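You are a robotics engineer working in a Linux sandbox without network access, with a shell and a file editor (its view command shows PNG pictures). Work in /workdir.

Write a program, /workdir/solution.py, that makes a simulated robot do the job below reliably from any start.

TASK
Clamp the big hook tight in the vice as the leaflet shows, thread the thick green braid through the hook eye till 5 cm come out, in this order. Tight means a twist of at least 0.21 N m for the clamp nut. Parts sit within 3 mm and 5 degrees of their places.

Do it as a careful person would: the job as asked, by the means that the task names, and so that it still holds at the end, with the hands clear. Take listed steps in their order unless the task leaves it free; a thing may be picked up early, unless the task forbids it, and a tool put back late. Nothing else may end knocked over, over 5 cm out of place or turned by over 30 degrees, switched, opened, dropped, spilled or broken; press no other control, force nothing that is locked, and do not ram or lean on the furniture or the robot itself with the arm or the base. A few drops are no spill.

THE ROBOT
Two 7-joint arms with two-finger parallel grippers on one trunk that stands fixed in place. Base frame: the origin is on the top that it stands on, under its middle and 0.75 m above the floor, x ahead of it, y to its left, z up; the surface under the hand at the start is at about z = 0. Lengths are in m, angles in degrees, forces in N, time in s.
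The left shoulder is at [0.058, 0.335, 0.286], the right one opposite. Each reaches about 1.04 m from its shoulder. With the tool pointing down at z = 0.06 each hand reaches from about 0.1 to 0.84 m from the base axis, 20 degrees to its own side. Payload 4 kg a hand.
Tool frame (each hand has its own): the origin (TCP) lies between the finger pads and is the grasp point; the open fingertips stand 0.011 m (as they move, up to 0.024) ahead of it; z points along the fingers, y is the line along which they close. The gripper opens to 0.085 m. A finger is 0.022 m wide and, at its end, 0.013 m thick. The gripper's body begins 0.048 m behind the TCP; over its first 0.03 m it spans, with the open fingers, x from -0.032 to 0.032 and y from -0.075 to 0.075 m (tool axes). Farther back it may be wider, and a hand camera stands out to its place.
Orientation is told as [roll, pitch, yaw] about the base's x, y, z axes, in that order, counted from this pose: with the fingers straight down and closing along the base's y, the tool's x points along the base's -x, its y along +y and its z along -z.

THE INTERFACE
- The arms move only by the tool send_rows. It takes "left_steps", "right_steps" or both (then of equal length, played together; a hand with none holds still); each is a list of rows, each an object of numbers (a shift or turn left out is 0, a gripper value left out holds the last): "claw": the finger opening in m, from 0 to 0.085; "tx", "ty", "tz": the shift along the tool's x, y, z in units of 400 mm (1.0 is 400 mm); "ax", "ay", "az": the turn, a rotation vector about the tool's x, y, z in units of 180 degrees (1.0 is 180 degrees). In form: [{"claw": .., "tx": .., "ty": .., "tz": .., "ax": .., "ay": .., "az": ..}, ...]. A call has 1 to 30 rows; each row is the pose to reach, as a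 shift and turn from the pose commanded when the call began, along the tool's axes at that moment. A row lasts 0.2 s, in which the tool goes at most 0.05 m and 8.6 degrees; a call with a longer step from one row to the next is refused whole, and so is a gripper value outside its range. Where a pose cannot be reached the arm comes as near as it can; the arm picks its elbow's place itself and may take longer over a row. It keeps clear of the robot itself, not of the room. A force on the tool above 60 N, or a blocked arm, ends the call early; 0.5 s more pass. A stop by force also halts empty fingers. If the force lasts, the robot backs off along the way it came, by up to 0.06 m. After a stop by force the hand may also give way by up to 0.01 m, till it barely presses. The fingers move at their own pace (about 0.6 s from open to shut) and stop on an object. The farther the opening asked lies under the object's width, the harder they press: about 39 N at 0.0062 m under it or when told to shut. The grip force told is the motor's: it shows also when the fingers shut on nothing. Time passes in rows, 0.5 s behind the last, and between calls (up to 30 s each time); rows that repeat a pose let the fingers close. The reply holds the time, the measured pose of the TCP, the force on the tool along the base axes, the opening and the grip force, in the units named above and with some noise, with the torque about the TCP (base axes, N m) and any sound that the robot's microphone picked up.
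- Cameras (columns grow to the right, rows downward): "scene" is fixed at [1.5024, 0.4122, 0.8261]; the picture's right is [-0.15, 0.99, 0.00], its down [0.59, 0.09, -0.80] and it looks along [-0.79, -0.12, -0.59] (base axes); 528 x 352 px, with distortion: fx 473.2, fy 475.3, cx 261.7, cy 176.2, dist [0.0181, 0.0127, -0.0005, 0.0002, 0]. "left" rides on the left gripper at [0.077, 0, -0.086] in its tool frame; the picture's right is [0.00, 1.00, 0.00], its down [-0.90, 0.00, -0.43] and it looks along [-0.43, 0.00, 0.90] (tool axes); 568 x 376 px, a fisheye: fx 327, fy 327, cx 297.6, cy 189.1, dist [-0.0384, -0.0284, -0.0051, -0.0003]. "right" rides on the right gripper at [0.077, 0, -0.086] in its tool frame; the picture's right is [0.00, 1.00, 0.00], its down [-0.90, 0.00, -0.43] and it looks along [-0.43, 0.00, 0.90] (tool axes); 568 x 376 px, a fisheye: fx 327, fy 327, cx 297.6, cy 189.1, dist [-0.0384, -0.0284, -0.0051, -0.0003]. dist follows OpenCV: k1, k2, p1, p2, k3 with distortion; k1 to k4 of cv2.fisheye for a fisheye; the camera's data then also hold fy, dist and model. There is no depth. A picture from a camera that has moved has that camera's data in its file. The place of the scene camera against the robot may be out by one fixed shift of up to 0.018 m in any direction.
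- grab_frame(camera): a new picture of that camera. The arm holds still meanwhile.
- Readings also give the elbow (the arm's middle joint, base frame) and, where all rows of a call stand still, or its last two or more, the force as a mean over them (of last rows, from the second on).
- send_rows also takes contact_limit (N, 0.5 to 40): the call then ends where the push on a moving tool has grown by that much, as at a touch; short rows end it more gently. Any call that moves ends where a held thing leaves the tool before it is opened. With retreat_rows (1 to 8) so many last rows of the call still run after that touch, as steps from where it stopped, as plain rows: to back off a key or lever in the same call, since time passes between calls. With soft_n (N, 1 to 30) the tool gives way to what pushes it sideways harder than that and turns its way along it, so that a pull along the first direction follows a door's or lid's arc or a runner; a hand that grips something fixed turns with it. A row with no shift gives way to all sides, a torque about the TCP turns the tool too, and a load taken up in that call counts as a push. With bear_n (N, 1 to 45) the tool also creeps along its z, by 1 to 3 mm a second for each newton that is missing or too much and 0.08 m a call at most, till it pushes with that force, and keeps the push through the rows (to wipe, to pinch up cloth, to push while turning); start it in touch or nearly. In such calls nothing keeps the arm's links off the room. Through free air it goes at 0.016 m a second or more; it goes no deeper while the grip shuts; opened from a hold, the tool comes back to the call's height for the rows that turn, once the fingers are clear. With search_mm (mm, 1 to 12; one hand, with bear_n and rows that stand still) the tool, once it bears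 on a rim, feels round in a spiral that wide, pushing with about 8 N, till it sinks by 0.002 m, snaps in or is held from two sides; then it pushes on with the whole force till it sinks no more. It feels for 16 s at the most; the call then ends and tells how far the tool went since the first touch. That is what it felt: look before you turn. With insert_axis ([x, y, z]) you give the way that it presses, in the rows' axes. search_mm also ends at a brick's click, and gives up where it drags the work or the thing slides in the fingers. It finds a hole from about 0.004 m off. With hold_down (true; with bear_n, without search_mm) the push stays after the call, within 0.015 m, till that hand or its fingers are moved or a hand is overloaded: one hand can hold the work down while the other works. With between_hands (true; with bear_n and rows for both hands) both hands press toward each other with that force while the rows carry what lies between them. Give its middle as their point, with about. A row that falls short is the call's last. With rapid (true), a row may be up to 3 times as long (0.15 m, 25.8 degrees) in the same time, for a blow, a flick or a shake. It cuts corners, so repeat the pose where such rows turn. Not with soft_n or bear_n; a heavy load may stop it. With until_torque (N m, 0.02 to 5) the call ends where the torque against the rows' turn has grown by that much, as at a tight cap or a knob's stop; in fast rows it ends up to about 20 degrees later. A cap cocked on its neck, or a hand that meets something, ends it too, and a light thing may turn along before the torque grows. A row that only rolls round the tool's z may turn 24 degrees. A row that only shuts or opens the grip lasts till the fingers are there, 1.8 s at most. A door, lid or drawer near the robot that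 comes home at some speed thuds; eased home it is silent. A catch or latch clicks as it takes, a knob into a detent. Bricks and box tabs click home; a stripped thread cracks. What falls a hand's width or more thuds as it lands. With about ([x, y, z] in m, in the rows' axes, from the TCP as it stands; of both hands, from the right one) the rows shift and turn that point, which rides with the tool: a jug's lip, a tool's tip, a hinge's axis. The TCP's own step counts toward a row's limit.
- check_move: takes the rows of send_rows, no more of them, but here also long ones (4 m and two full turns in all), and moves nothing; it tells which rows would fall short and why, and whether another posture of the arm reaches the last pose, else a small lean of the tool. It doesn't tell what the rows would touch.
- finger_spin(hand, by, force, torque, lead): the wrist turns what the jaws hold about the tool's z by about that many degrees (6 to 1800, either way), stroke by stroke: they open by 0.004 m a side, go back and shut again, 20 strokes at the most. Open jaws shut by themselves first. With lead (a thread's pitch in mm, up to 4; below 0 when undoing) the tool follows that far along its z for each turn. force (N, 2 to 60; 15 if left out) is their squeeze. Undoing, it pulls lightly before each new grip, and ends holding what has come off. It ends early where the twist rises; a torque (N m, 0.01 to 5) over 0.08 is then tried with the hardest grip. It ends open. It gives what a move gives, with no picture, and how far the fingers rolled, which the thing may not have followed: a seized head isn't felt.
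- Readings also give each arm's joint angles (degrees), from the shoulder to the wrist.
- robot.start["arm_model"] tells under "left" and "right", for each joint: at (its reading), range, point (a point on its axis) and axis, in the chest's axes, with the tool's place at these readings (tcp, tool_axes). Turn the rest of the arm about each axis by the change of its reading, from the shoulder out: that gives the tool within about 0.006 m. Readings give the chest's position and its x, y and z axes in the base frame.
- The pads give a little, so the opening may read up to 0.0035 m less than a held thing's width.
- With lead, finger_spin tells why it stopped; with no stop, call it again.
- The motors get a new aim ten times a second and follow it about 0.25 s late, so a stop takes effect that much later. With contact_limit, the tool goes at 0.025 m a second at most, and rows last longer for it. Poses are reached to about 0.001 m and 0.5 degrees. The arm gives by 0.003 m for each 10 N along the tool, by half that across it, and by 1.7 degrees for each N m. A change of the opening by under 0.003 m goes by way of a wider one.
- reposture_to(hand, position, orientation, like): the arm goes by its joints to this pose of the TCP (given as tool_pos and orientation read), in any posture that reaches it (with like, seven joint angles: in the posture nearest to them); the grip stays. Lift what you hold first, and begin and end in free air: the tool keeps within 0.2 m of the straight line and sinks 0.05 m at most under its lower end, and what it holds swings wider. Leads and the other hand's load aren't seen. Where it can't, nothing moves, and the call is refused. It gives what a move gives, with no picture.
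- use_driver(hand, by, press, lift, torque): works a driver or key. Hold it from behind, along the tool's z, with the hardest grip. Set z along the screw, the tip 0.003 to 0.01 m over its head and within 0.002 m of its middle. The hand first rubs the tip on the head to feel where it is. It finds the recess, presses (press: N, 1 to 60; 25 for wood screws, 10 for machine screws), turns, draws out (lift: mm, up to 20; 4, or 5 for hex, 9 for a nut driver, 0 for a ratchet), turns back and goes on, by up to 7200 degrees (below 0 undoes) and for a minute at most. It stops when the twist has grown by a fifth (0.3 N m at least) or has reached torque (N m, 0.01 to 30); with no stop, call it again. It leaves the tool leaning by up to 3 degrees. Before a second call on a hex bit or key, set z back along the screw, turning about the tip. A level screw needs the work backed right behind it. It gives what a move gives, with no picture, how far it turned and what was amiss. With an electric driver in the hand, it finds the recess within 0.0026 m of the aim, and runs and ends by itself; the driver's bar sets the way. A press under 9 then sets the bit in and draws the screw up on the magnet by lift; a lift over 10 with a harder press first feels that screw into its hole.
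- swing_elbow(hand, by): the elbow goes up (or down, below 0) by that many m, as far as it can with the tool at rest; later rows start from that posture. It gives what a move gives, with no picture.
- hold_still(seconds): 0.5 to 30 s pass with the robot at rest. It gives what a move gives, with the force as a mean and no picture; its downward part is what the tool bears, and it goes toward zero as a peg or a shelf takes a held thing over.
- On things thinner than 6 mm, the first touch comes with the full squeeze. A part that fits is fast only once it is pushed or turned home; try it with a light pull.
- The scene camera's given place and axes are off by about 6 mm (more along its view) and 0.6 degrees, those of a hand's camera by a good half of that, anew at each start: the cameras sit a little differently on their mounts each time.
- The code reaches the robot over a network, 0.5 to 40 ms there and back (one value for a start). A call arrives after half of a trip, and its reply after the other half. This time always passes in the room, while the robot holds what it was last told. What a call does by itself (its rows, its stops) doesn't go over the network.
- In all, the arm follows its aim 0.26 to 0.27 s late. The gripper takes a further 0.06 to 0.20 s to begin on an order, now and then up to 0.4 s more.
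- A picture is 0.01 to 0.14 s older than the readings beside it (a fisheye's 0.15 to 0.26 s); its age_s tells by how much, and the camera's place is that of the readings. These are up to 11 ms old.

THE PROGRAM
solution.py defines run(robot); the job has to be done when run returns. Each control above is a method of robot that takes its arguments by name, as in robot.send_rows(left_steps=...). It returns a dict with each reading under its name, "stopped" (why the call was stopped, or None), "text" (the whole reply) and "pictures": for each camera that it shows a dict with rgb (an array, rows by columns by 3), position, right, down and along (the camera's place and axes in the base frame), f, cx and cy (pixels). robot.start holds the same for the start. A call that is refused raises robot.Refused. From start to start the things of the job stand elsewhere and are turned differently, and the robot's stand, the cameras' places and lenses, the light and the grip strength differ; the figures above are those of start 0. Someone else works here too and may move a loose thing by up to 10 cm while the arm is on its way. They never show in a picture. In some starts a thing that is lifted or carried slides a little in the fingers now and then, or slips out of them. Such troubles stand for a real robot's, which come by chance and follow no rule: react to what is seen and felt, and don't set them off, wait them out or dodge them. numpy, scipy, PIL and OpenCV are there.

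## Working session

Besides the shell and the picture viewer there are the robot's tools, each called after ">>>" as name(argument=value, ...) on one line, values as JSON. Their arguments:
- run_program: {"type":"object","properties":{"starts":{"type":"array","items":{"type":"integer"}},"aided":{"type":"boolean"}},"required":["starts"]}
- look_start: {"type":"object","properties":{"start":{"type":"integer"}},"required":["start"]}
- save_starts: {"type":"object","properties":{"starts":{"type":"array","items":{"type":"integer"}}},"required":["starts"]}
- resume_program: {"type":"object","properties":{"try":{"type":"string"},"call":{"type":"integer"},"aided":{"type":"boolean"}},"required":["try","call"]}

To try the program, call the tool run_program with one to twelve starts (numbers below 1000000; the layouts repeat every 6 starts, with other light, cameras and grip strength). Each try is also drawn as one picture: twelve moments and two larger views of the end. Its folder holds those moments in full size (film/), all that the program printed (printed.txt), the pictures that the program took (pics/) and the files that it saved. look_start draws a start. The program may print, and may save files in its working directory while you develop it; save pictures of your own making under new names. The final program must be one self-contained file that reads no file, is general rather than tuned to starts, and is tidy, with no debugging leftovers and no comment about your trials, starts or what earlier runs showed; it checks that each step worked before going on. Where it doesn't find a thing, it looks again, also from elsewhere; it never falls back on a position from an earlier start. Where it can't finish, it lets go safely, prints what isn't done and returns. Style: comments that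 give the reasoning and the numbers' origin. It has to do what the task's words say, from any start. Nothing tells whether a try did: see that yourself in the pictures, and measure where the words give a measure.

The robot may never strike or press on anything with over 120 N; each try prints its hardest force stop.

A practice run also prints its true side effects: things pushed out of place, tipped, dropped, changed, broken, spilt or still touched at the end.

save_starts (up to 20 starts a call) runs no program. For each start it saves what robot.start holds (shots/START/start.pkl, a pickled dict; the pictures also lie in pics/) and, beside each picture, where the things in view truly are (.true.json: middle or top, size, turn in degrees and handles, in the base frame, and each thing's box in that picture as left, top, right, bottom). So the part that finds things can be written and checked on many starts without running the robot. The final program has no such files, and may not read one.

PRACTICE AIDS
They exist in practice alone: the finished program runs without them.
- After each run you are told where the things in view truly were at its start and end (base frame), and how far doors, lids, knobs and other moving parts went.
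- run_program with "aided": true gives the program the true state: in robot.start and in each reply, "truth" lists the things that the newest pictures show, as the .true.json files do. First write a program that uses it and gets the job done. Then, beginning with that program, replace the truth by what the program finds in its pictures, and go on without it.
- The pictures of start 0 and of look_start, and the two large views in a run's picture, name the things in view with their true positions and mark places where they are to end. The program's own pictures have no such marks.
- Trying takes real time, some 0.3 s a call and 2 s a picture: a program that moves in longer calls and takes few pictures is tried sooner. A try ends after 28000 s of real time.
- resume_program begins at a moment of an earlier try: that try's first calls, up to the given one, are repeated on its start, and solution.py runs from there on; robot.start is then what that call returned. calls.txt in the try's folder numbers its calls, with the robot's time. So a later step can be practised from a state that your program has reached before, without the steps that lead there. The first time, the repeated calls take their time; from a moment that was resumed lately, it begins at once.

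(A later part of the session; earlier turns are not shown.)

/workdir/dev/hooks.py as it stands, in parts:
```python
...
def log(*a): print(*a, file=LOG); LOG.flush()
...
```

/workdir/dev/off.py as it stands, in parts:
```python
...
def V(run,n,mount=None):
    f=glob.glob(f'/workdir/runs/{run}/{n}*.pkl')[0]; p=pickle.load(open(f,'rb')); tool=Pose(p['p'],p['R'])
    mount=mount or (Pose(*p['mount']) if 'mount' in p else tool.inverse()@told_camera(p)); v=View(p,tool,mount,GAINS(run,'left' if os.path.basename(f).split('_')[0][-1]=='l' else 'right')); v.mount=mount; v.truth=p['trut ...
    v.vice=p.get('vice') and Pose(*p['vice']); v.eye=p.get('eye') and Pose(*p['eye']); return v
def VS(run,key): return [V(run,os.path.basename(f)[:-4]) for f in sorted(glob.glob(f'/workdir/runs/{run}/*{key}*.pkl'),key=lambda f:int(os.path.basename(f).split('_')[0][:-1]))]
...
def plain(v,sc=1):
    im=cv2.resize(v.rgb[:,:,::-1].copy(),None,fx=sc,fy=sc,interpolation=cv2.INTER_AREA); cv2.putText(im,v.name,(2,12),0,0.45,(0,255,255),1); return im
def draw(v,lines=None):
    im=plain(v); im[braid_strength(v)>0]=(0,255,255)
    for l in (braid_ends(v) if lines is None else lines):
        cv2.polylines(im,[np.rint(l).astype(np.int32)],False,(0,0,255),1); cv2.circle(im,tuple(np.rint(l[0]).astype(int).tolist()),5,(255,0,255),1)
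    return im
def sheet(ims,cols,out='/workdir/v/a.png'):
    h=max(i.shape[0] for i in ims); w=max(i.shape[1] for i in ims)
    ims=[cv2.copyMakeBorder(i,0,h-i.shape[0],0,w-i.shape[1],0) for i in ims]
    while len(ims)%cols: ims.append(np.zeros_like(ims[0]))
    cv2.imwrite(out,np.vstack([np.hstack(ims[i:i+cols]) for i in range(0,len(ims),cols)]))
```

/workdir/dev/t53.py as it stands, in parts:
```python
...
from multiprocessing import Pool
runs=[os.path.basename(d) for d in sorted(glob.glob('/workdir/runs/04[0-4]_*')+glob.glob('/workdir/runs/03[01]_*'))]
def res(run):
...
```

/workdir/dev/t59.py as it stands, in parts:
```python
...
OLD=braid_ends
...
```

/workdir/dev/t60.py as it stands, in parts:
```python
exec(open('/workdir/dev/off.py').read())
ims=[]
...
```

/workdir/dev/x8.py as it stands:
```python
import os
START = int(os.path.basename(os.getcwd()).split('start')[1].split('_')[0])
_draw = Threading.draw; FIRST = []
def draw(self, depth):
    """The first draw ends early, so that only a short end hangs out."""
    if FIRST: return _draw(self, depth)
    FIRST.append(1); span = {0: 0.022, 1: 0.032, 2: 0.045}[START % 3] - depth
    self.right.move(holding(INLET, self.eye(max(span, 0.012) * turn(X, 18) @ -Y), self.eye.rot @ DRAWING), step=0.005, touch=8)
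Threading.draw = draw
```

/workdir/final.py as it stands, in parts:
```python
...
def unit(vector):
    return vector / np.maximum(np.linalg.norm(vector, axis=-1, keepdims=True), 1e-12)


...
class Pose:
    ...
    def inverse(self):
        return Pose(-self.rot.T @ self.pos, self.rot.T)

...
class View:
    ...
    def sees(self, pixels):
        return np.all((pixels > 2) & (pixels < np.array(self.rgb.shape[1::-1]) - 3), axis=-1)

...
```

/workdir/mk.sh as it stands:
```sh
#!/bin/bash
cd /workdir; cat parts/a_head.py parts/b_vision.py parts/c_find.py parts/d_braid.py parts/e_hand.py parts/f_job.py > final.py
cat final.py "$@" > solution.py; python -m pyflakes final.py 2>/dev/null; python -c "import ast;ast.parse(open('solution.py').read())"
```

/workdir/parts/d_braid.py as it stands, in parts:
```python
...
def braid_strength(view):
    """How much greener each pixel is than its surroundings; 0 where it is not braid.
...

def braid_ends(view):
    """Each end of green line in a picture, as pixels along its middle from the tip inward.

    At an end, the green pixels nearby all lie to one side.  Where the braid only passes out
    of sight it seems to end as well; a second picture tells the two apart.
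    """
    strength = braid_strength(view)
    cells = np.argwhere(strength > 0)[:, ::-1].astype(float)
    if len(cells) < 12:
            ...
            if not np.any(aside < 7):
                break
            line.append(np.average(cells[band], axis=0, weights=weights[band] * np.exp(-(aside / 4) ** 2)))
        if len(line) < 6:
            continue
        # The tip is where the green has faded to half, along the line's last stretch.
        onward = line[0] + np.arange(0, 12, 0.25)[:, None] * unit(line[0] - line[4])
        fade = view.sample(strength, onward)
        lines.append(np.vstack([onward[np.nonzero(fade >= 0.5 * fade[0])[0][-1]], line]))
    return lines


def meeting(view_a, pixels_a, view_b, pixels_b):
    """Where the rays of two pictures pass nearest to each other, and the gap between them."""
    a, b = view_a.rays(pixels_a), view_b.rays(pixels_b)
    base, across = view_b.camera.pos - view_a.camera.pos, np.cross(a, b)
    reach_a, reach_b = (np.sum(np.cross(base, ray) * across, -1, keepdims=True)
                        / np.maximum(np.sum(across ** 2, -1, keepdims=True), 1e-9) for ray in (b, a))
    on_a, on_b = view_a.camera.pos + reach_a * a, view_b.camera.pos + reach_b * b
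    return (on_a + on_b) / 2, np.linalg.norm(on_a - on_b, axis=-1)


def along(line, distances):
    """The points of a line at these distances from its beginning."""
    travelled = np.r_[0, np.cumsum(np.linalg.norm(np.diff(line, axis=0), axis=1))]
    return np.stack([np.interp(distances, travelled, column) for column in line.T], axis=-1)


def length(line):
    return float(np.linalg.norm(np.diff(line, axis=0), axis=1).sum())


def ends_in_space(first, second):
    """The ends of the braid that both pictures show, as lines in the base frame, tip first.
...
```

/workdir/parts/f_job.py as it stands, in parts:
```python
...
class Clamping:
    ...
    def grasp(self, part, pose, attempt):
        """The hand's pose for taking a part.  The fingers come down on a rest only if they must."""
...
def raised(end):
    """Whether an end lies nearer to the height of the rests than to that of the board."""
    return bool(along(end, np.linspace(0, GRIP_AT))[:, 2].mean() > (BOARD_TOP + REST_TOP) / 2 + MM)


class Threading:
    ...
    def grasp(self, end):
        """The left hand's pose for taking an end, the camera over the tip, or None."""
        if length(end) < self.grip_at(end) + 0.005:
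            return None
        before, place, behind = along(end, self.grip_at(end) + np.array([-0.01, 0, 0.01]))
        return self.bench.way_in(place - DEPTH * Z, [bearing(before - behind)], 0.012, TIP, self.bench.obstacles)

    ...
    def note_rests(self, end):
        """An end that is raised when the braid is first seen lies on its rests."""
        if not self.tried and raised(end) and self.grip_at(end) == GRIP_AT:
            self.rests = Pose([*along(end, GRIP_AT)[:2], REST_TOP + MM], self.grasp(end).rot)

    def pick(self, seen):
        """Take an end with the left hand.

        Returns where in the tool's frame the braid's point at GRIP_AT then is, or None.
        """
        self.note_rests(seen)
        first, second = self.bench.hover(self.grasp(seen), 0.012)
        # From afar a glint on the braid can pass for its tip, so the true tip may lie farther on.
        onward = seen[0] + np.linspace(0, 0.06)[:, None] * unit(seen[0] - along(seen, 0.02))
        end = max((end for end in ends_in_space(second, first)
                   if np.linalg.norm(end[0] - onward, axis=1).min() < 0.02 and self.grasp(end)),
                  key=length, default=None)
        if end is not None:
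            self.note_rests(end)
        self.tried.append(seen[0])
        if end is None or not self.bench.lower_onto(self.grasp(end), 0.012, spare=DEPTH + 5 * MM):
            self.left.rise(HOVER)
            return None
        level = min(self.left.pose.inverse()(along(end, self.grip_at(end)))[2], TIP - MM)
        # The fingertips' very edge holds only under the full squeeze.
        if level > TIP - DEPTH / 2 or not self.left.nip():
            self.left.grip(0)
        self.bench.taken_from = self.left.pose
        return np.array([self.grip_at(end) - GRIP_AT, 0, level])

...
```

View /workdir/v/a.png

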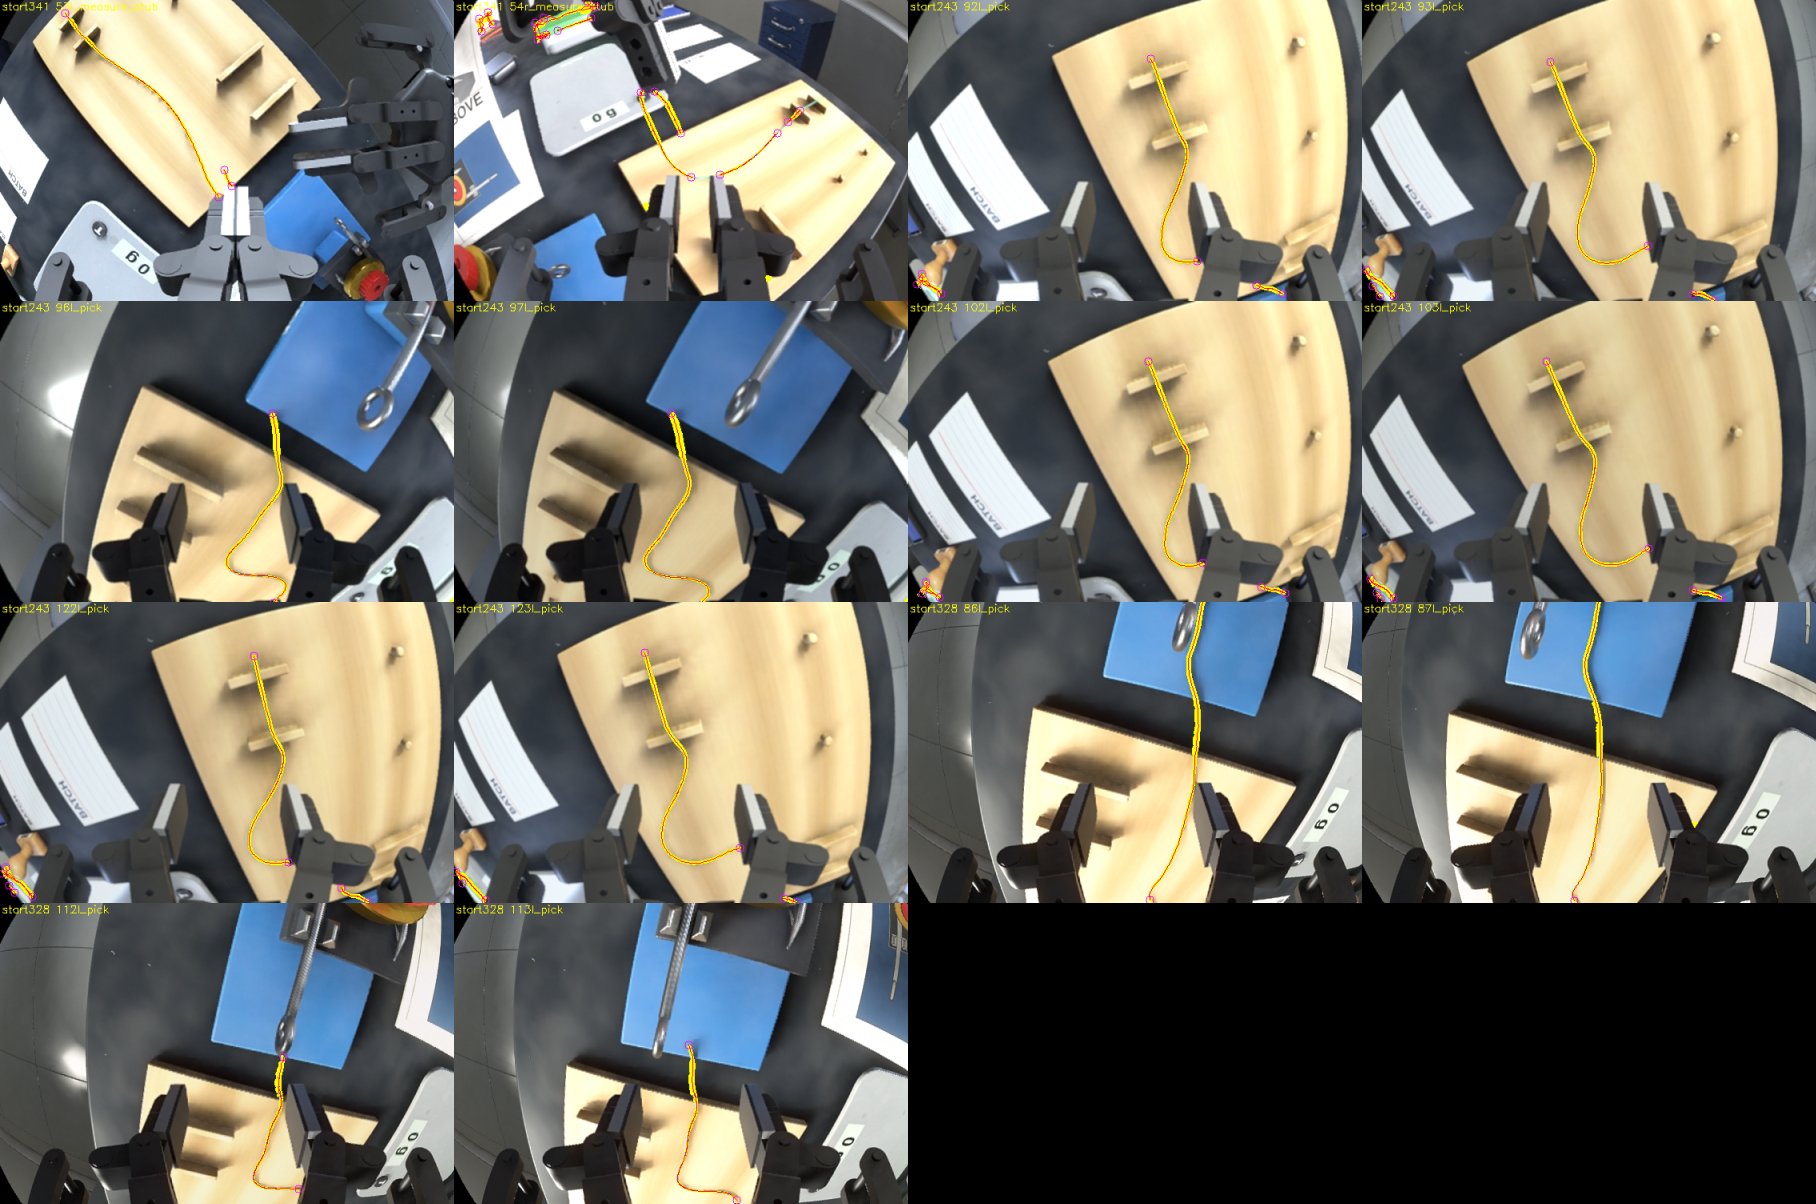

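```bash
cd /workdir && python - <<'E'
p='parts/d_braid.py'; s=open(p).read()
old='''        lines.append(np.vstack([onward[np.nonzero(fade >= 0.5 * fade[0])[0][-1]], line]))
'''
new='''        tip = onward[np.nonzero(fade >= 0.5 * fade[0])[0][-1]]
        if view.sees(tip):
            lines.append(np.vstack([tip, line]))
'''
assert old in s
open(p,'w').write(s.replace(old,new))
p='parts/f_job.py'; s=open(p).read()
old=s[s.index("        onward = seen[0] + np.linspace(0, 0.06)"):s.index("        if end is not None:\n            self.note_rests(end)")]
new='''        onward = unit(seen[0] - along(seen, 0.02))
        end = max((end for end in ends_in_space(second, first) if np.linalg.norm(end - seen[0], axis=1).min() < 0.02
                   and (end[0] - seen[0]) @ onward > -0.02 and self.grasp(end)), key=length, default=None)
'''
open(p,'w').write(s.replace(old,new))
E
cat > dev/t61.py <<'E'
exec(open('/workdir/dev/off.py').read())
NEW=braid_ends
s=open('/workdir/parts_044/d_braid.py').read(); exec(s[s.index('def braid_ends'):s.index('def meeting')]); OLD=braid_ends
def res(run):
    S=VS(run,'survey')[-2:]; P=VS(run,'l_pick')[-2:]; F=VS(run,'feed')[-1]
    f=lambda E:sorted((int(length(e)*1e3),int(raised(e))) for e in E if -0.012<e[0,2]<0.035 and length(e)>0.039)
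    return f(ends_in_space(*S)),f(ends_in_space(P[1],P[0])),np.array([l[0] for l in braid_ends(F)])
for d in sorted(glob.glob('/workdir/runs/03[01]_*')+glob.glob('/workdir/runs/04[24]_*')):
    run=os.path.basename(d)
    if not glob.glob(d+'/*feed*'): continue
    braid_ends=OLD; a=res(run); braid_ends=NEW; b=res(run)
    dd=np.linalg.norm(a[2][:,None]-b[2][None],axis=2).min(1); 
    print(run[-3:],str(b[:2]).replace(' ',''),'' if a[:2]==b[:2] else 'was '+str(a[:2]).replace(' ',''),'feed lost',(dd>1).sum(),len(dd))
E
timeout 570 python dev/t61.py
```

```text
100 ([(185,0),(206,1)],[(83,0),(145,1)]) was ([(185,0),(206,1)],[(84,0),(145,1)]) feed lost 0 6
101 ([(183,0),(209,1)],[(85,0),(143,1)]) was ([(183,0),(209,1)],[(84,0),(85,0),(143,1)]) feed lost 0 7
102 ([(189,0),(213,1)],[(90,0),(147,1)])  feed lost 0 7
103 ([(187,0),(210,1)],[(94,0),(140,1)]) was ([(187,0),(210,1)],[(94,0),(95,0),(143,1)]) feed lost 1 11
104 ([(189,0),(213,1)],[(89,0),(143,1)]) was ([(189,0),(213,1)],[(86,0),(143,1)]) feed lost 0 12
105 ([(183,0),(202,1)],[(84,0),(147,1)]) was ([(183,0),(202,1)],[(84,0),(87,0),(147,1),(211,0)]) feed lost 0 9
106 ([(189,0),(213,1)],[(85,0),(156,1)]) was ([(189,0),(213,1)],[(85,0),(156,1),(217,0)]) feed lost 0 8
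107 ([(185,0),(207,1)],[(94,0),(139,1)]) was ([(185,0),(207,1)],[(94,0),(97,0),(139,1)]) feed lost 0 6
109 ([(187,0),(212,1)],[(95,0),(141,1)]) was ([(187,0),(212,1)],[(95,0),(141,1),(203,0)]) feed lost 0 8
110 ([(183,0),(209,1)],[(89,0),(140,1)]) was ([(183,0),(209,1)],[(89,0),(140,1),(218,0)]) feed lost 0 10
111 ([(187,0),(206,1)],[(90,0),(150,1)])  feed lost 0 6
112 ([(183,0),(208,1)],[(89,0),(146,1)]) was ([(183,0),(208,1)],[(71,0),(89,0),(145,1)]) feed lost 0 7
114 ([(190,0),(208,1)],[(86,0),(142,1)]) was ([(150,0),(208,1)],[(86,0),(142,1)]) feed lost 0 8
115 ([(186,0),(211,1)],[(93,0),(141,1)]) was ([(186,0),(210,1)],[(93,0),(141,1)]) feed lost 1 13
116 ([(187,0),(215,1)],[(97,0),(146,1)]) was ([(187,0),(214,1)],[(97,0),(119,0),(146,1)]) feed lost 0 6
117 ([(135,0),(201,1)],[(91,0),(149,1)]) was ([(135,0),(201,1)],[(90,0),(149,1)]) feed lost 0 7
108 ([(187,0),(209,1)],[(96,0),(144,1)]) was ([(187,0),(209,1)],[(96,0),(113,0),(144,1)]) feed lost 0 11
113 ([(148,0),(207,1)],[(92,0),(139,1)]) was ([(145,0),(207,1)],[(92,0),(130,0),(139,1),(215,0)]) feed lost 0 7
268 ([(193,0),(211,1)],[(71,0),(156,1),(191,0)])  feed lost 0 8
271 ([(183,0),(210,1)],[(88,0),(137,1)]) was ([(183,0),(210,1)],[(83,0),(88,0),(137,1)]) feed lost 1 11
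284 ([(189,0),(217,1)],[(92,0),(153,1)]) was ([(189,0),(217,1)],[(92,0),(102,0),(153,1)]) feed lost 0 9
297 ([(185,0),(203,1)],[(81,0),(157,1)]) was ([(185,0),(203,1)],[(81,0),(81,0),(157,1)]) feed lost 0 6
304 ([(191,0),(207,1)],[(104,0),(146,1)]) was ([(189,0),(207,1)],[(104,0),(109,0),(146,1)]) feed lost 0 6
323 ([(182,0),(206,1)],[(93,0),(141,1)]) was ([(182,0),(206,1)],[(94,0),(141,1),(201,0)]) feed lost 0 5
341 ([(198,1),(200,0)],[(62,1),(114,1)]) was ([],[(62,1)]) feed lost 1 4
118 ([(188,0),(211,1)],[(88,0),(154,1)]) was ([(188,0),(211,1)],[(88,0),(154,1),(224,0)]) feed lost 0 10
119 ([(178,0),(204,1)],[(80,0),(138,1)]) was ([(178,0),(204,1)],[(80,0),(140,1),(207,0)]) feed lost 1 6
120 ([(183,0),(206,1)],[(85,0),(139,1)]) was ([(183,0),(207,1)],[(85,0),(139,1)]) feed lost 0 8
121 ([(187,0),(212,1)],[(95,0),(144,1)]) was ([(187,0),(212,1)],[(95,0),(144,1),(214,0)]) feed lost 1 10
122 ([(191,0),(213,1)],[(90,0),(143,1)]) was ([(191,0),(214,1)],[(90,0),(143,1)]) feed lost 0 10
123 ([(182,0),(204,1)],[(89,0),(147,1)]) was ([(180,0),(202,1)],[(84,0),(146,1)]) feed lost 0 10
124 ([(182,0),(204,1)],[(94,0),(136,1)]) was ([(182,0),(204,1)],[(88,0),(136,1)]) feed lost 0 7
125 ([(182,0),(209,1)],[(94,0),(146,1)])  feed lost 0 5
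126 ([(188,0),(212,1)],[(96,0),(148,1)]) was ([(188,0),(212,1)],[(96,0),(115,0),(148,1)]) feed lost 0 8
127 ([(189,0),(217,1)],[(91,0),(156,1)])  feed lost 1 11
341 ([(135,0)],[(60,0)]) was ([(41,0)],[(60,0)]) feed lost 0 5
```

```bash
cd /workdir && ./mk.sh dev/hooks.py dev/x8.py; rm -rf parts_047; cp -r parts parts_047
```

```text
(no output)
```

>>> run_program(starts=[243,328,337,290,340], aided=true)

```text
start 243: the program ran to its end; ended at 708 s after 382 calls; force stops 0; side effects: none; picture: runs/047_start243/film.png
truly, at the start (base frame, m): big hook middle [0.659, 0.254, 0.023], turned 44.0 degrees; clamp disc middle [0.742, 0.334, 0.015], turned 44.0 degrees; clamp nut middle [0.792, 0.383, 0.019], turned 44.0 degrees; thick green braid middle [0.627, 0.364, 0.012]; hook eye top [0.704, 0.272, 0.023], turned 44.0 degrees; vice leaflet middle [0.222, 0.18, 0.133], turned 40.0 degrees; kitchen scale middle [0.417, 0.445, 0.009], turned 45.0 degrees; kitchen scale tare button middle [0.517, 0.423, 0.019], slid to -0.0 (shut 0.0, open 0.002); tying vice middle [0.495, 0.177, 0.053], turned 45.0 degrees; lid middle [0.279, 0.633, 0.059], turned 45.0 degrees; rubber stamp middle [0.431, 0.629, 0.039], turned 135.0 degrees; rig tub middle [0.279, 0.633, 0.03], turned 45.0 degrees; batch card middle [0.601, 0.566, 0.0], turned 49.0 degrees; batch card middle [0.527, 0.647, 0.0], turned 45.0 degrees; hook box lid middle [0.124, 0.51, 0.029], turned to -0.0 degrees (shut 0.0, open 160.0); vice parts board middle [0.675, 0.346, 0.011], turned 44.0 degrees
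truly, at the end (base frame, m): big hook middle [0.492, 0.174, 0.078], turned 45.0 degrees; clamp disc middle [0.47, 0.152, 0.086], turned 44.0 degrees; clamp nut middle [0.47, 0.152, 0.102], turned -13.0 degrees; thick green braid middle [0.561, 0.239, 0.023]; hook eye top [0.538, 0.192, 0.078], turned 45.0 degrees; vice parts board middle [0.675, 0.346, 0.011], turned 44.0 degrees; batch card middle [0.601, 0.566, 0.0], turned 49.0 degrees; kitchen scale middle [0.417, 0.445, 0.009], turned 45.0 degrees; tying vice middle [0.495, 0.177, 0.053], turned 45.0 degrees; rubber stamp middle [0.431, 0.629, 0.039], turned 135.0 degrees; batch card middle [0.527, 0.647, 0.0], turned 45.0 degrees
truly, parts that move: kitchen scale tare button slides from 0 (shut) to 2 (open) mm: -0 at the start, -0 to -0 on the way, -0 at the end; hook box lid turns from 0 (shut) to 160 (open) degrees: -0 at the start, -0 to -0 on the way, -0 at the end; ink pad lid turns from 0 (shut) to 180 (open) degrees: 180 at the start, 180 to 180 on the way, 180 at the end
The hook is clamped tight and the braid hangs through its eye.

start 328: the program ran to its end; ended at 996 s after 615 calls; force stops 0; side effects: none; picture: runs/047_start328/film.png
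truly, at the start (base frame, m): big hook middle [0.657, 0.269, 0.023], turned 41.0 degrees; clamp disc middle [0.745, 0.344, 0.015], turned 41.0 degrees; clamp nut middle [0.798, 0.39, 0.019], turned 41.0 degrees; thick green braid middle [0.632, 0.38, 0.012]; hook eye top [0.704, 0.284, 0.023], turned 41.0 degrees; vice leaflet middle [0.246, 0.169, 0.133], turned 48.0 degrees; kitchen scale tare button middle [0.517, 0.423, 0.019], slid to -0.0 (shut 0.0, open 0.002); kitchen scale middle [0.417, 0.445, 0.009], turned 45.0 degrees; tying vice middle [0.495, 0.177, 0.053], turned 45.0 degrees; rubber stamp middle [0.431, 0.629, 0.039], turned 135.0 degrees; lid middle [0.279, 0.633, 0.059], turned 45.0 degrees; batch card middle [0.601, 0.566, 0.0], turned 49.0 degrees; batch card middle [0.527, 0.647, 0.0], turned 45.0 degrees; rig tub middle [0.279, 0.633, 0.03], turned 45.0 degrees; vice parts board middle [0.678, 0.36, 0.011], turned 41.0 degrees; ink pad middle [0.453, 0.742, 0.008], turned 45.0 degrees
truly, at the end (base frame, m): big hook middle [0.493, 0.174, 0.078], turned 45.0 degrees; clamp disc middle [0.471, 0.151, 0.086], turned 80.0 degrees; clamp nut middle [0.47, 0.152, 0.102], turned -8.0 degrees; thick green braid middle [0.563, 0.294, 0.012]; hook eye top [0.538, 0.192, 0.078], turned 45.0 degrees; kitchen scale tare button middle [0.517, 0.423, 0.019], slid to -0.0 (shut 0.0, open 0.002); vice parts board middle [0.677, 0.36, 0.011], turned 41.0 degrees; batch card middle [0.601, 0.566, 0.0], turned 49.0 degrees; kitchen scale middle [0.417, 0.445, 0.009], turned 45.0 degrees; tying vice middle [0.495, 0.177, 0.053], turned 45.0 degrees; rubber stamp middle [0.452, 0.621, 0.039], turned 133.0 degrees; batch card middle [0.532, 0.648, 0.0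], turned 45.0 degrees
truly, parts that move: kitchen scale tare button slides from 0 (shut) to 2 (open) mm: -0 at the start, -0 to -0 on the way, -0 at the end; ink pad lid turns from 0 (shut) to 180 (open) degrees: 180 at the start, 180 to 180 on the way, 180 at the end; hook box lid turns from 0 (shut) to 160 (open) degrees: -0 at the start, -0 to -0 on the way, -0 at the end
The clamp disc slipped out of the fingers.
Not done: threading the braid (the left hand does not get to its place).

start 337: the program ran to its end; ended at 718 s after 391 calls; force stops 0; side effects: none; picture: runs/047_start337/film.png
truly, at the start (base frame, m): big hook middle [0.669, 0.288, 0.023], turned 44.0 degrees; clamp disc middle [0.752, 0.368, 0.015], turned 44.0 degrees; clamp nut middle [0.802, 0.417, 0.019], turned 44.0 degrees; thick green braid middle [0.637, 0.397, 0.012]; hook eye top [0.715, 0.306, 0.023], turned 44.0 degrees; vice leaflet middle [0.227, 0.182, 0.133], turned 38.0 degrees; tying vice middle [0.495, 0.177, 0.053], turned 45.0 degrees; lid middle [0.279, 0.633, 0.059], turned 45.0 degrees; kitchen scale middle [0.417, 0.445, 0.009], turned 45.0 degrees; rubber stamp middle [0.431, 0.629, 0.039], turned 135.0 degrees; kitchen scale tare button middle [0.517, 0.424, 0.019], slid to -0.0 (shut 0.0, open 0.002); hook box lid middle [0.124, 0.51, 0.029], turned to -0.0 degrees (shut 0.0, open 160.0); batch card middle [0.527, 0.647, 0.0], turned 45.0 degrees; hook box middle [0.124, 0.51, 0.013], turned 69.0 degrees; batch card middle [0.601, 0.566, 0.0], turned 49.0 degrees; ink pad middle [0.453, 0.742, 0.008], turned 45.0 degrees
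truly, at the end (base frame, m): big hook middle [0.493, 0.174, 0.078], turned 45.0 degrees; clamp disc middle [0.471, 0.152, 0.086], turned 41.0 degrees; clamp nut middle [0.47, 0.152, 0.102], turned -15.0 degrees; thick green braid middle [0.559, 0.247, 0.021]; hook eye top [0.538, 0.192, 0.078], turned 45.0 degrees; vice parts board middle [0.685, 0.38, 0.011], turned 44.0 degrees; batch card middle [0.601, 0.566, 0.0], turned 49.0 degrees; kitchen scale middle [0.417, 0.445, 0.009], turned 45.0 degrees; tying vice middle [0.495, 0.177, 0.053], turned 45.0 degrees; rubber stamp middle [0.431, 0.629, 0.039], turned 135.0 degrees; batch card middle [0.527, 0.647, 0.0], turned 45.0 degrees
truly, parts that move: kitchen scale tare button slides from 0 (shut) to 2 (open) mm: -0 at the start, -0 to -0 on the way, -0 at the end; hook box lid turns from 0 (shut) to 160 (open) degrees: -0 at the start, -0 to -0 on the way, -0 at the end; ink pad lid turns from 0 (shut) to 180 (open) degrees: 180 at the start, 180 to 180 on the way, 180 at the end
The hook is clamped tight and the braid hangs through its eye.

start 290: the program ran to its end; ended at 804 s after 454 calls; force stops 0; side effects: none; picture: runs/047_start290/film.png
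truly, at the start (base frame, m): big hook middle [0.674, 0.281, 0.023], turned 45.0 degrees; clamp disc middle [0.755, 0.362, 0.015], turned 45.0 degrees; clamp nut middle [0.805, 0.412, 0.019], turned 45.0 degrees; thick green braid middle [0.64, 0.39, 0.012]; hook eye top [0.719, 0.299, 0.023], turned 45.0 degrees; vice leaflet middle [0.241, 0.162, 0.133], turned 46.0 degrees; tying vice middle [0.495, 0.177, 0.053], turned 45.0 degrees; kitchen scale middle [0.417, 0.445, 0.009], turned 45.0 degrees; kitchen scale tare button middle [0.517, 0.423, 0.019], slid to -0.0 (shut 0.0, open 0.002); lid middle [0.279, 0.633, 0.059], turned 45.0 degrees; rubber stamp middle [0.431, 0.629, 0.039], turned 135.0 degrees; rig tub middle [0.279, 0.633, 0.03], turned 45.0 degrees; batch card middle [0.601, 0.566, 0.0], turned 49.0 degrees; batch card middle [0.527, 0.647, 0.0], turned 45.0 degrees; hook box lid middle [0.124, 0.51, 0.029], turned to -0.0 degrees (shut 0.0, open 160.0); hook box middle [0.124, 0.51, 0.013], turned 69.0 degrees
truly, at the end (base frame, m): big hook middle [0.492, 0.174, 0.078], turned 45.0 degrees; clamp disc middle [0.47, 0.153, 0.086], turned 43.0 degrees; clamp nut middle [0.47, 0.152, 0.102], turned -19.0 degrees; thick green braid middle [0.571, 0.274, 0.022]; hook eye top [0.538, 0.192, 0.078], turned 45.0 degrees; kitchen scale tare button middle [0.517, 0.423, 0.019], slid to -0.0 (shut 0.0, open 0.002); vice parts board middle [0.688, 0.373, 0.011], turned 45.0 degrees; batch card middle [0.601, 0.566, 0.0], turned 49.0 degrees; kitchen scale middle [0.417, 0.445, 0.009], turned 45.0 degrees; tying vice middle [0.495, 0.177, 0.053], turned 45.0 degrees; rubber stamp middle [0.431, 0.629, 0.039], turned 135.0 degrees; batch card middle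 [0.527, 0.647, 0.0], turned 45.0 degrees
truly, parts that move: kitchen scale tare button slides from 0 (shut) to 2 (open) mm: -0 at the start, -0 to -0 on the way, -0 at the end; hook box lid turns from 0 (shut) to 160 (open) degrees: -0 at the start, -0 to -0 on the way, -0 at the end; ink pad lid turns from 0 (shut) to 180 (open) degrees: 180 at the start, 180 to 180 on the way, 180 at the end
The hook is clamped tight and the braid hangs through its eye.

start 340: the program ran to its end; ended at 688 s after 367 calls; force stops 0; side effects: none; picture: runs/047_start340/film.png
truly, at the start (base frame, m): big hook middle [0.657, 0.269, 0.023], turned 41.0 degrees; clamp disc middle [0.745, 0.344, 0.015], turned 41.0 degrees; clamp nut middle [0.798, 0.39, 0.019], turned 41.0 degrees; thick green braid middle [0.632, 0.38, 0.012]; hook eye top [0.704, 0.284, 0.023], turned 41.0 degrees; vice leaflet middle [0.246, 0.169, 0.133], turned 48.0 degrees; tying vice middle [0.495, 0.177, 0.053], turned 45.0 degrees; lid middle [0.279, 0.633, 0.059], turned 45.0 degrees; kitchen scale middle [0.417, 0.445, 0.009], turned 45.0 degrees; rubber stamp middle [0.431, 0.629, 0.039], turned 135.0 degrees; kitchen scale tare button middle [0.517, 0.423, 0.019], slid to -0.0 (shut 0.0, open 0.002); rig tub middle [0.279, 0.633, 0.03], turned 45.0 degrees; hook box lid middle [0.124, 0.51, 0.029], turned to -0.0 degrees (shut 0.0, open 160.0); batch card middle [0.527, 0.647, 0.0], turned 45.0 degrees; batch card middle [0.601, 0.566, 0.0], turned 49.0 degrees; hook box middle [0.124, 0.51, 0.013], turned 69.0 degrees
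truly, at the end (base frame, m): big hook middle [0.492, 0.174, 0.078], turned 44.0 degrees; clamp disc middle [0.47, 0.152, 0.086], turned 40.0 degrees; clamp nut middle [0.47, 0.152, 0.102], turned -11.0 degrees; thick green braid middle [0.565, 0.241, 0.022]; hook eye top [0.538, 0.191, 0.078], turned 44.0 degrees; kitchen scale tare button middle [0.517, 0.423, 0.019], slid to -0.0 (shut 0.0, open 0.002); vice parts board middle [0.678, 0.36, 0.011], turned 41.0 degrees; batch card middle [0.601, 0.566, 0.0], turned 49.0 degrees; kitchen scale middle [0.417, 0.445, 0.009], turned 45.0 degrees; tying vice middle [0.495, 0.177, 0.053], turned 45.0 degrees; rubber stamp middle [0.431, 0.629, 0.039], turned 135.0 degrees; batch card middle [0.527, 0.647, 0.0], turned 45.0 degrees
truly, parts that move: kitchen scale tare button slides from 0 (shut) to 2 (open) mm: -0 at the start, -0 to -0 on the way, -0 at the end; hook box lid turns from 0 (shut) to 160 (open) degrees: -0 at the start, -0 to -0 on the way, -0 at the end; ink pad lid turns from 0 (shut) to 180 (open) degrees: 180 at the start, 180 to 180 on the way, 180 at the end
The hook is clamped tight and the braid hangs through its eye.
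```

```bash
cd /workdir && grep "STEP" runs/047_start328/log.txt | sed -n '/find_eye/,$p' | grep -v -E "let_go|rest_right|bring_end|lower_onto  -> True|shift|way_through  -> [1-9]" | cut -c6-120 | head -75; tail -25 runs/047_start328/log.txt | cut -c1-200
```

```text
find_eye  -> None #253
search  -> line [224.4   96.23 -62.96] .. [189.66  88.36 -39.34] len 43.1 #290
pick  -> [-0.02  0.    0.02] #302
lay_on_rests  -> None #307
search  -> line [250.36 357.78 -66.59] .. [226.09 346.94 -58.12] len 27.9 #327
pick  -> None #334
search  -> line [325.08  75.65 -83.43] .. [279.13  63.94 -76.71] len 47.9 #366
pick  -> None #373
search  -> line [331.95  54.09 -54.32] .. [310.35  56.4  -57.08] len 21.9 #380
nip left True 1.6/1.0 1.6/1.9
pick  -> [0.   0.   0.02] #398
measure_stub  -> line [33.65 -1.99 19.1 ] .. [10.16  0.18 16.78] len 24.1 #405
feed  -> True #413
nip right True 1.6/1.5
pinch  -> 0.001 #422
hand_over  -> 0.001 #424
end_through_eye  -> None #449
search  -> line [142.85  52.94 -70.56] .. [ 64.55  65.53 -68.38] len 108.1 #455
pick  -> None #462
search  -> line [232.59  95.8  -72.15] .. [145.13  52.53 -65.97] len 129.8 #499
pick  -> [-0.02  0.    0.02] #511
lay_on_rests  -> None #516
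search  -> line [190.09  78.24 -67.05] .. [172.4   96.39 -86.88] len 33.3 #548
pick  -> [-0.02  0.    0.02] #560
lay_on_rests  -> None #565
search  -> line [230.89  95.27 -63.05] .. [ 50.41  49.85 -66.26] len 196.0 #603
lower_onto RAISED Trouble('the left hand does not get to its place')
pick RAISED Trouble('the left hand does not get to its place')
thread RAISED Trouble('the left hand does not get to its place')
clear_hands  -> None #615
  #592 survey l send_r 965.9 [ 83.77 -68.87 210.9 ] [  0.   -0.1 135.3] F [ 0.1  0.6 -0.3] T [-0.02 -0.02 -0.05] w 0.0851 0.0 q [12, 37, -11, 73, 7, 71, 22]  
 pic 142l_survey #594 [[233, 98, -68], [-47, 27, -63], [-23, -8, -63]]
  #595 survey l send_r 968.0 [ 20.06 -68.46 211.1 ] [ -0.2  -0.1 134.9] F [ 0.3 -0.9 -0.3] T [-0.02 -0.03 -0.02] w 0.0851 0.1 q [17, 34, -12, 79, 7, 68, 15]  
 pic 143l_survey #597 [[233, 98, -68], [-47, 27, -63], [-23, -8, -63]]
  #598 survey l send_r 973.1 [418.77  79.94 210.4 ] [  0.1   0.2 134.9] F [ 1.2 -0.1 -0.4] T [-0.01  0.02  0.  ] w 0.0851 0.0 q [-17, 59, -9, 29, 7, 93, 58]  
 pic 144l_survey #600 [[233, 98, -68], [-47, 27, -63], [-23, -8, -63]]
  #601 survey l send_r 975.2 [360.15  79.21 208.4 ] [ -0.2   0.2 135. ] F [-0.1 -1.1  0.1] T [-0.01 -0.03  0.  ] w 0.0851 0.1 q [-16, 48, -9, 51, 7, 81, 54]  
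 pic 145l_survey #603 [[233, 98, -68], [-47, 27, -63], [-23, -8, -63]]
STEP search  -> line [230.89  95.27 -63.05] .. [ 50.41  49.85 -66.26] len 196.0 #603
  #604 pick l send_r 981.8 [311.69  42.97  76.2 ] [   0.    0. -103.] F [ 0.4  0.2 -0.8] T [-0.05  0.03  0.02] w 0.0499 0.1 q [1, 53, 16, 68, -15, 61, -60]  
 pic 146l_pick #606 [[233, 98, -68], [-47, 27, -63], [-23, -8, -63]]
  #607 pick l send_r 983.7 [295.37  68.79  73.4 ] [   0.1   -0.1 -103. ] F [-0.5  0.4 -0.8] T [-0.01 -0.03  0.03] w 0.0499 0.0 q [0, 49, 16, 76, -15, 56, -58]  
 pic 147l_pick #609 [[233, 98, -68], [-47, 27, -63], [-23, -8, -63]]
  #610 pick l send_r 986.8 [296.65  72.89  50.1 ] [  -0.1    0.  -101.8] F [-0.1 -0.3 -0.1] T [0.   0.01 0.01] w 0.0121 0.0 q [0, 51, 16, 77, -16, 54, -59]  
  #611 pick l send_r 987.6 [296.93  69.78  51.4 ] [  -0.1    0.  -101.2] F [-0.4 -0.2  0.1] T [-0.01  0.    0.04] w 0.0121 0.0 q [0, 51, 16, 77, -16, 54, -60]  
  #612 pick l send_r 988.4 [297.56  71.55  52.5 ] [   0.     0.  -101.8] F [-0.3  0.   0.3] T [-0.01 -0.01  0.  ] w 0.0121 0.0 q [0, 51, 16, 77, -15, 54, -59]  
  #613 pick l send_r 989.1 [297.71  72.11  49.8 ] [  -0.1   -0.1 -101.2] F [-0.7  0.2  0.3] T [ 0.02 -0.01 -0.02] w 0.0121 0.1 q [0, 52, 16, 77, -16, 54, -59]  
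STEP lower_onto RAISED Trouble('the left hand does not get to its place')
STEP pick RAISED Trouble('the left hand does not get to its place')
STEP bring_end RAISED Trouble('the left hand does not get to its place')
STEP thread RAISED Trouble('the left hand does not get to its place')
STEP rest_right  -> None #613
  #614 clear_hands l send_r 993.8 [274.09  79.91 263.2 ] [ -0.1   0.  132. ] F [-0.4 -0.5 -1. ] T [-0.02 -0.01  0.  ] w 0.0851 0.0 q [-14, 36, -12, 65, 7, 80, 51]  
  #615 clear_hands l send_r 995.8 [265.4   83.66 301.4 ] [-0.3 -0.2 84.7] F [0.4 0.  0.4] T [-0.02  0.03  0.01] w 0.0851 0.0 q [-18, 35, -22, 62, 13, 85, 94]  
STEP clear_hands  -> None #615
```

```bash
cd /workdir && cat > dev/t62.py <<'E'
exec(open('/workdir/dev/off.py').read())
r='047_start328'; S=[v for v in VS(r,'survey') if v.eye]
ims=[]
for i in range(0,18,2):
    E=ends_in_space(S[i],S[i+1]); print(S[i].name[9:12],[(np.rint(S[i].eye.inverse()(e[0])*1e3).astype(int).tolist(),int(length(e)*1e3),int(raised(e))) for e in E])
P=[v for v in VS(r,'l_pick') if v.eye]
sheet([draw(S[0]),draw(S[1]),draw(S[3]),plain(S[1]),plain(S[3]),draw(S[17]),plain(S[17]),draw(P[2]),plain(P[3])],3)
print(S[0].gains)
E
python dev/t62.py
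```

```text
57l [([338, 53, -52], 26, 1), ([219, 96, -62], 183, 0)]
59l [([222, 98, -68], 193, 0), ([189, 78, 183], 8, 1), ([192, 80, 181], 4, 1)]
61l [([114, -7, 187], 8, 1), ([223, 99, -72], 111, 0), ([248, 351, -62], 28, 1), ([113, -7, 191], 4, 1)]
63l [([223, 98, -69], 187, 0)]
65l [([235, 39, -40], 37, 1)]
67l [([244, 112, 168], 11, 1), ([224, 96, -63], 43, 1), ([346, 53, -60], 174, 0), ([249, 100, 173], 5, 1)]
71l [([230, 94, -68], 154, 0)]
73l [([232, 94, -66], 190, 0), ([239, 74, 163], 1, 1)]
75l [([250, 358, -67], 27, 1), ([110, -5, 190], 5, 1), ([109, -4, 189], 11, 1), ([110, -5, 194], 6, 1), ([102, 0, 187], 11, 1)]
[1.01 0.99 1.01]
```

View /workdir/v/a.png

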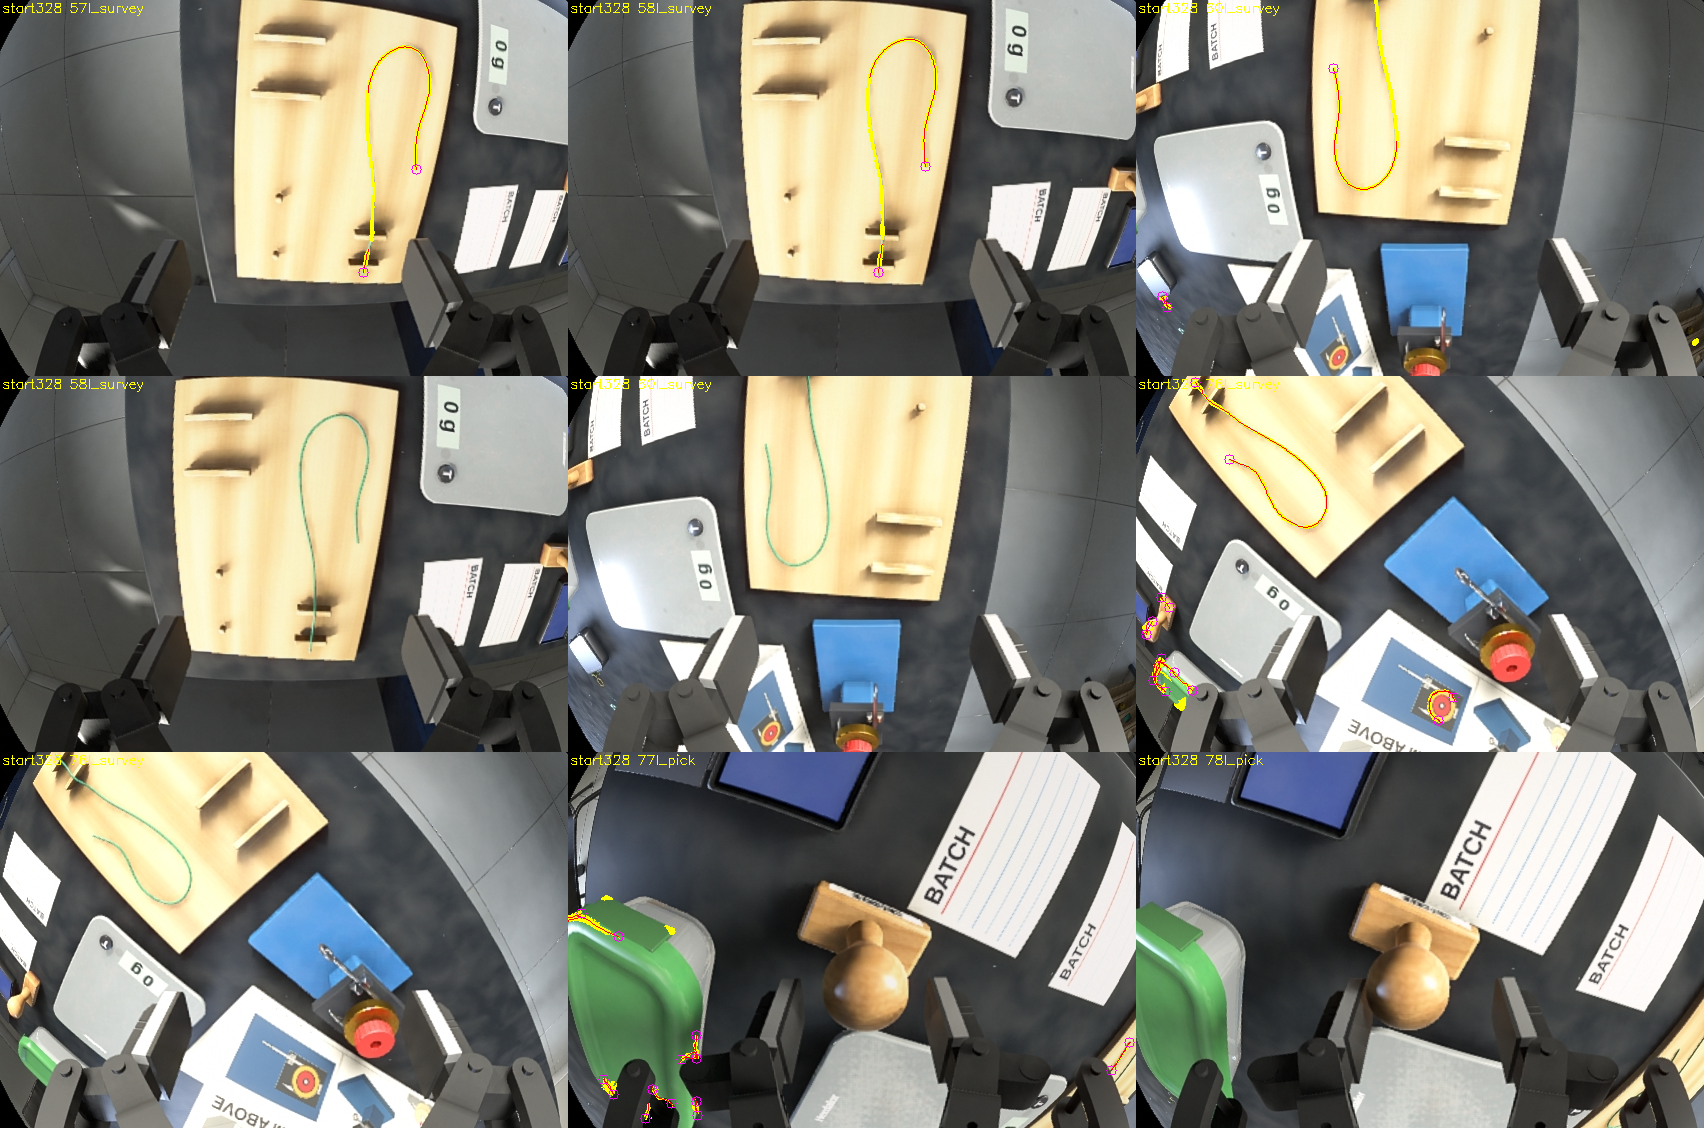

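```bash
cd /workdir && cat > dev/t63.py <<'E'
exec(open('/workdir/dev/off.py').read())
def comps(view):
    r, g, b = np.moveaxis(np.log(view.smooth + 8), -1, 0)
    s=braid_strength(view); n,lab=cv2.connectedComponents((s>0).astype(np.uint8))
    return s,lab,n,g-r
rows=[]
for d in sorted(glob.glob('/workdir/runs/03[01]_*')+glob.glob('/workdir/runs/04[2467]_*')):
    run=os.path.basename(d)
    if not glob.glob(d+'/*feed*'): continue
    S=[v for v in VS(run,'survey') if v.eye][:2]
    for v in S[1:]:
        s,lab,n,gr=comps(v); k=np.argmax(np.bincount(lab.ravel())[1:])+1; m=(lab==k)&(s>0.08)
        print(run[:3],run[-3:],m.sum(),np.percentile(gr[m],[10,50,90]),end=' | ' if len(rows)%3<2 else '\n'); rows.append(1)
print()
v=V('047_start328','76l'); s,lab,n,gr=comps(v)
for k in range(1,n):
    m=(lab==k)&(s>0.08)
    if m.sum()>5: print(np.argwhere(m).mean(0)[::-1].round(),m.sum(),np.percentile(gr[m],[10,50,90]))
E
timeout 570 python dev/t63.py
```

```text
030 100 1090 [0.01 0.06 0.12] | 030 101 1104 [0.01 0.08 0.17] | 030 102 1123 [0.02 0.09 0.17]
030 103 840 [0.04 0.08 0.13] | 030 104 703 [0.03 0.06 0.1 ] | 030 105 1106 [0.02 0.08 0.15]
031 106 1015 [0.06 0.12 0.19] | 031 107 891 [0.02 0.06 0.12] | 031 109 950 [0.01 0.05 0.11]
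031 110 1078 [0.03 0.1  0.18] | 031 111 987 [0.03 0.08 0.13] | 031 112 952 [0.03 0.07 0.13]
031 114 1076 [0.04 0.1  0.18] | 031 115 1075 [0.03 0.1  0.18] | 031 116 1086 [0.04 0.1  0.19]
031 117 1054 [0.04 0.1  0.18] | 042 108 869 [0.05 0.09 0.15] | 042 113 652 [0.02 0.05 0.09]
042 268 756 [0.   0.03 0.09] | 042 271 940 [0.05 0.1  0.15] | 042 284 1034 [0.04 0.11 0.18]
042 297 1075 [0.03 0.09 0.15] | 042 304 1035 [0.05 0.11 0.21] | 042 323 884 [0.01 0.04 0.11]
042 341 534 [0.06 0.12 0.19] | 044 118 929 [0.01 0.04 0.11] | 044 119 1173 [0.04 0.12 0.21]
044 120 1130 [0.02 0.08 0.15] | 044 121 877 [0.02 0.06 0.11] | 044 122 995 [0.03 0.08 0.14]
044 123 751 [0.03 0.05 0.11] | 044 124 748 [0.02 0.04 0.08] | 044 125 1077 [0.04 0.1  0.2 ]
044 126 1037 [0.03 0.09 0.16] | 044 127 1005 [0.03 0.09 0.16] | 044 341 608 [0.07 0.12 0.2 ]
046 243 704 [0.02 0.05 0.11] | 046 328 722 [0.08 0.14 0.21] | 046 341 574 [0.06 0.12 0.19]
047 243 402 [0.04 0.07 0.11] | 047 290 750 [0.04 0.09 0.16] | 047 328 927 [0.06 0.13 0.21]
047 337 965 [0.01 0.06 0.12] | 047 340 853 [0.02 0.05 0.11] | 
[137.  89.] 643 [0.1  0.14 0.24]
[ 28. 225.] 22 [-0.11 -0.08 -0.05]
[ 10. 255.] 32 [-0.1  -0.07 -0.04]
[ 29. 296.] 274 [0.19 0.4  0.49]
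[299. 327.] 156 [-0.12 -0.11 -0.1 ]
[ 45. 329.] 91 [0.19 0.38 0.48]
```

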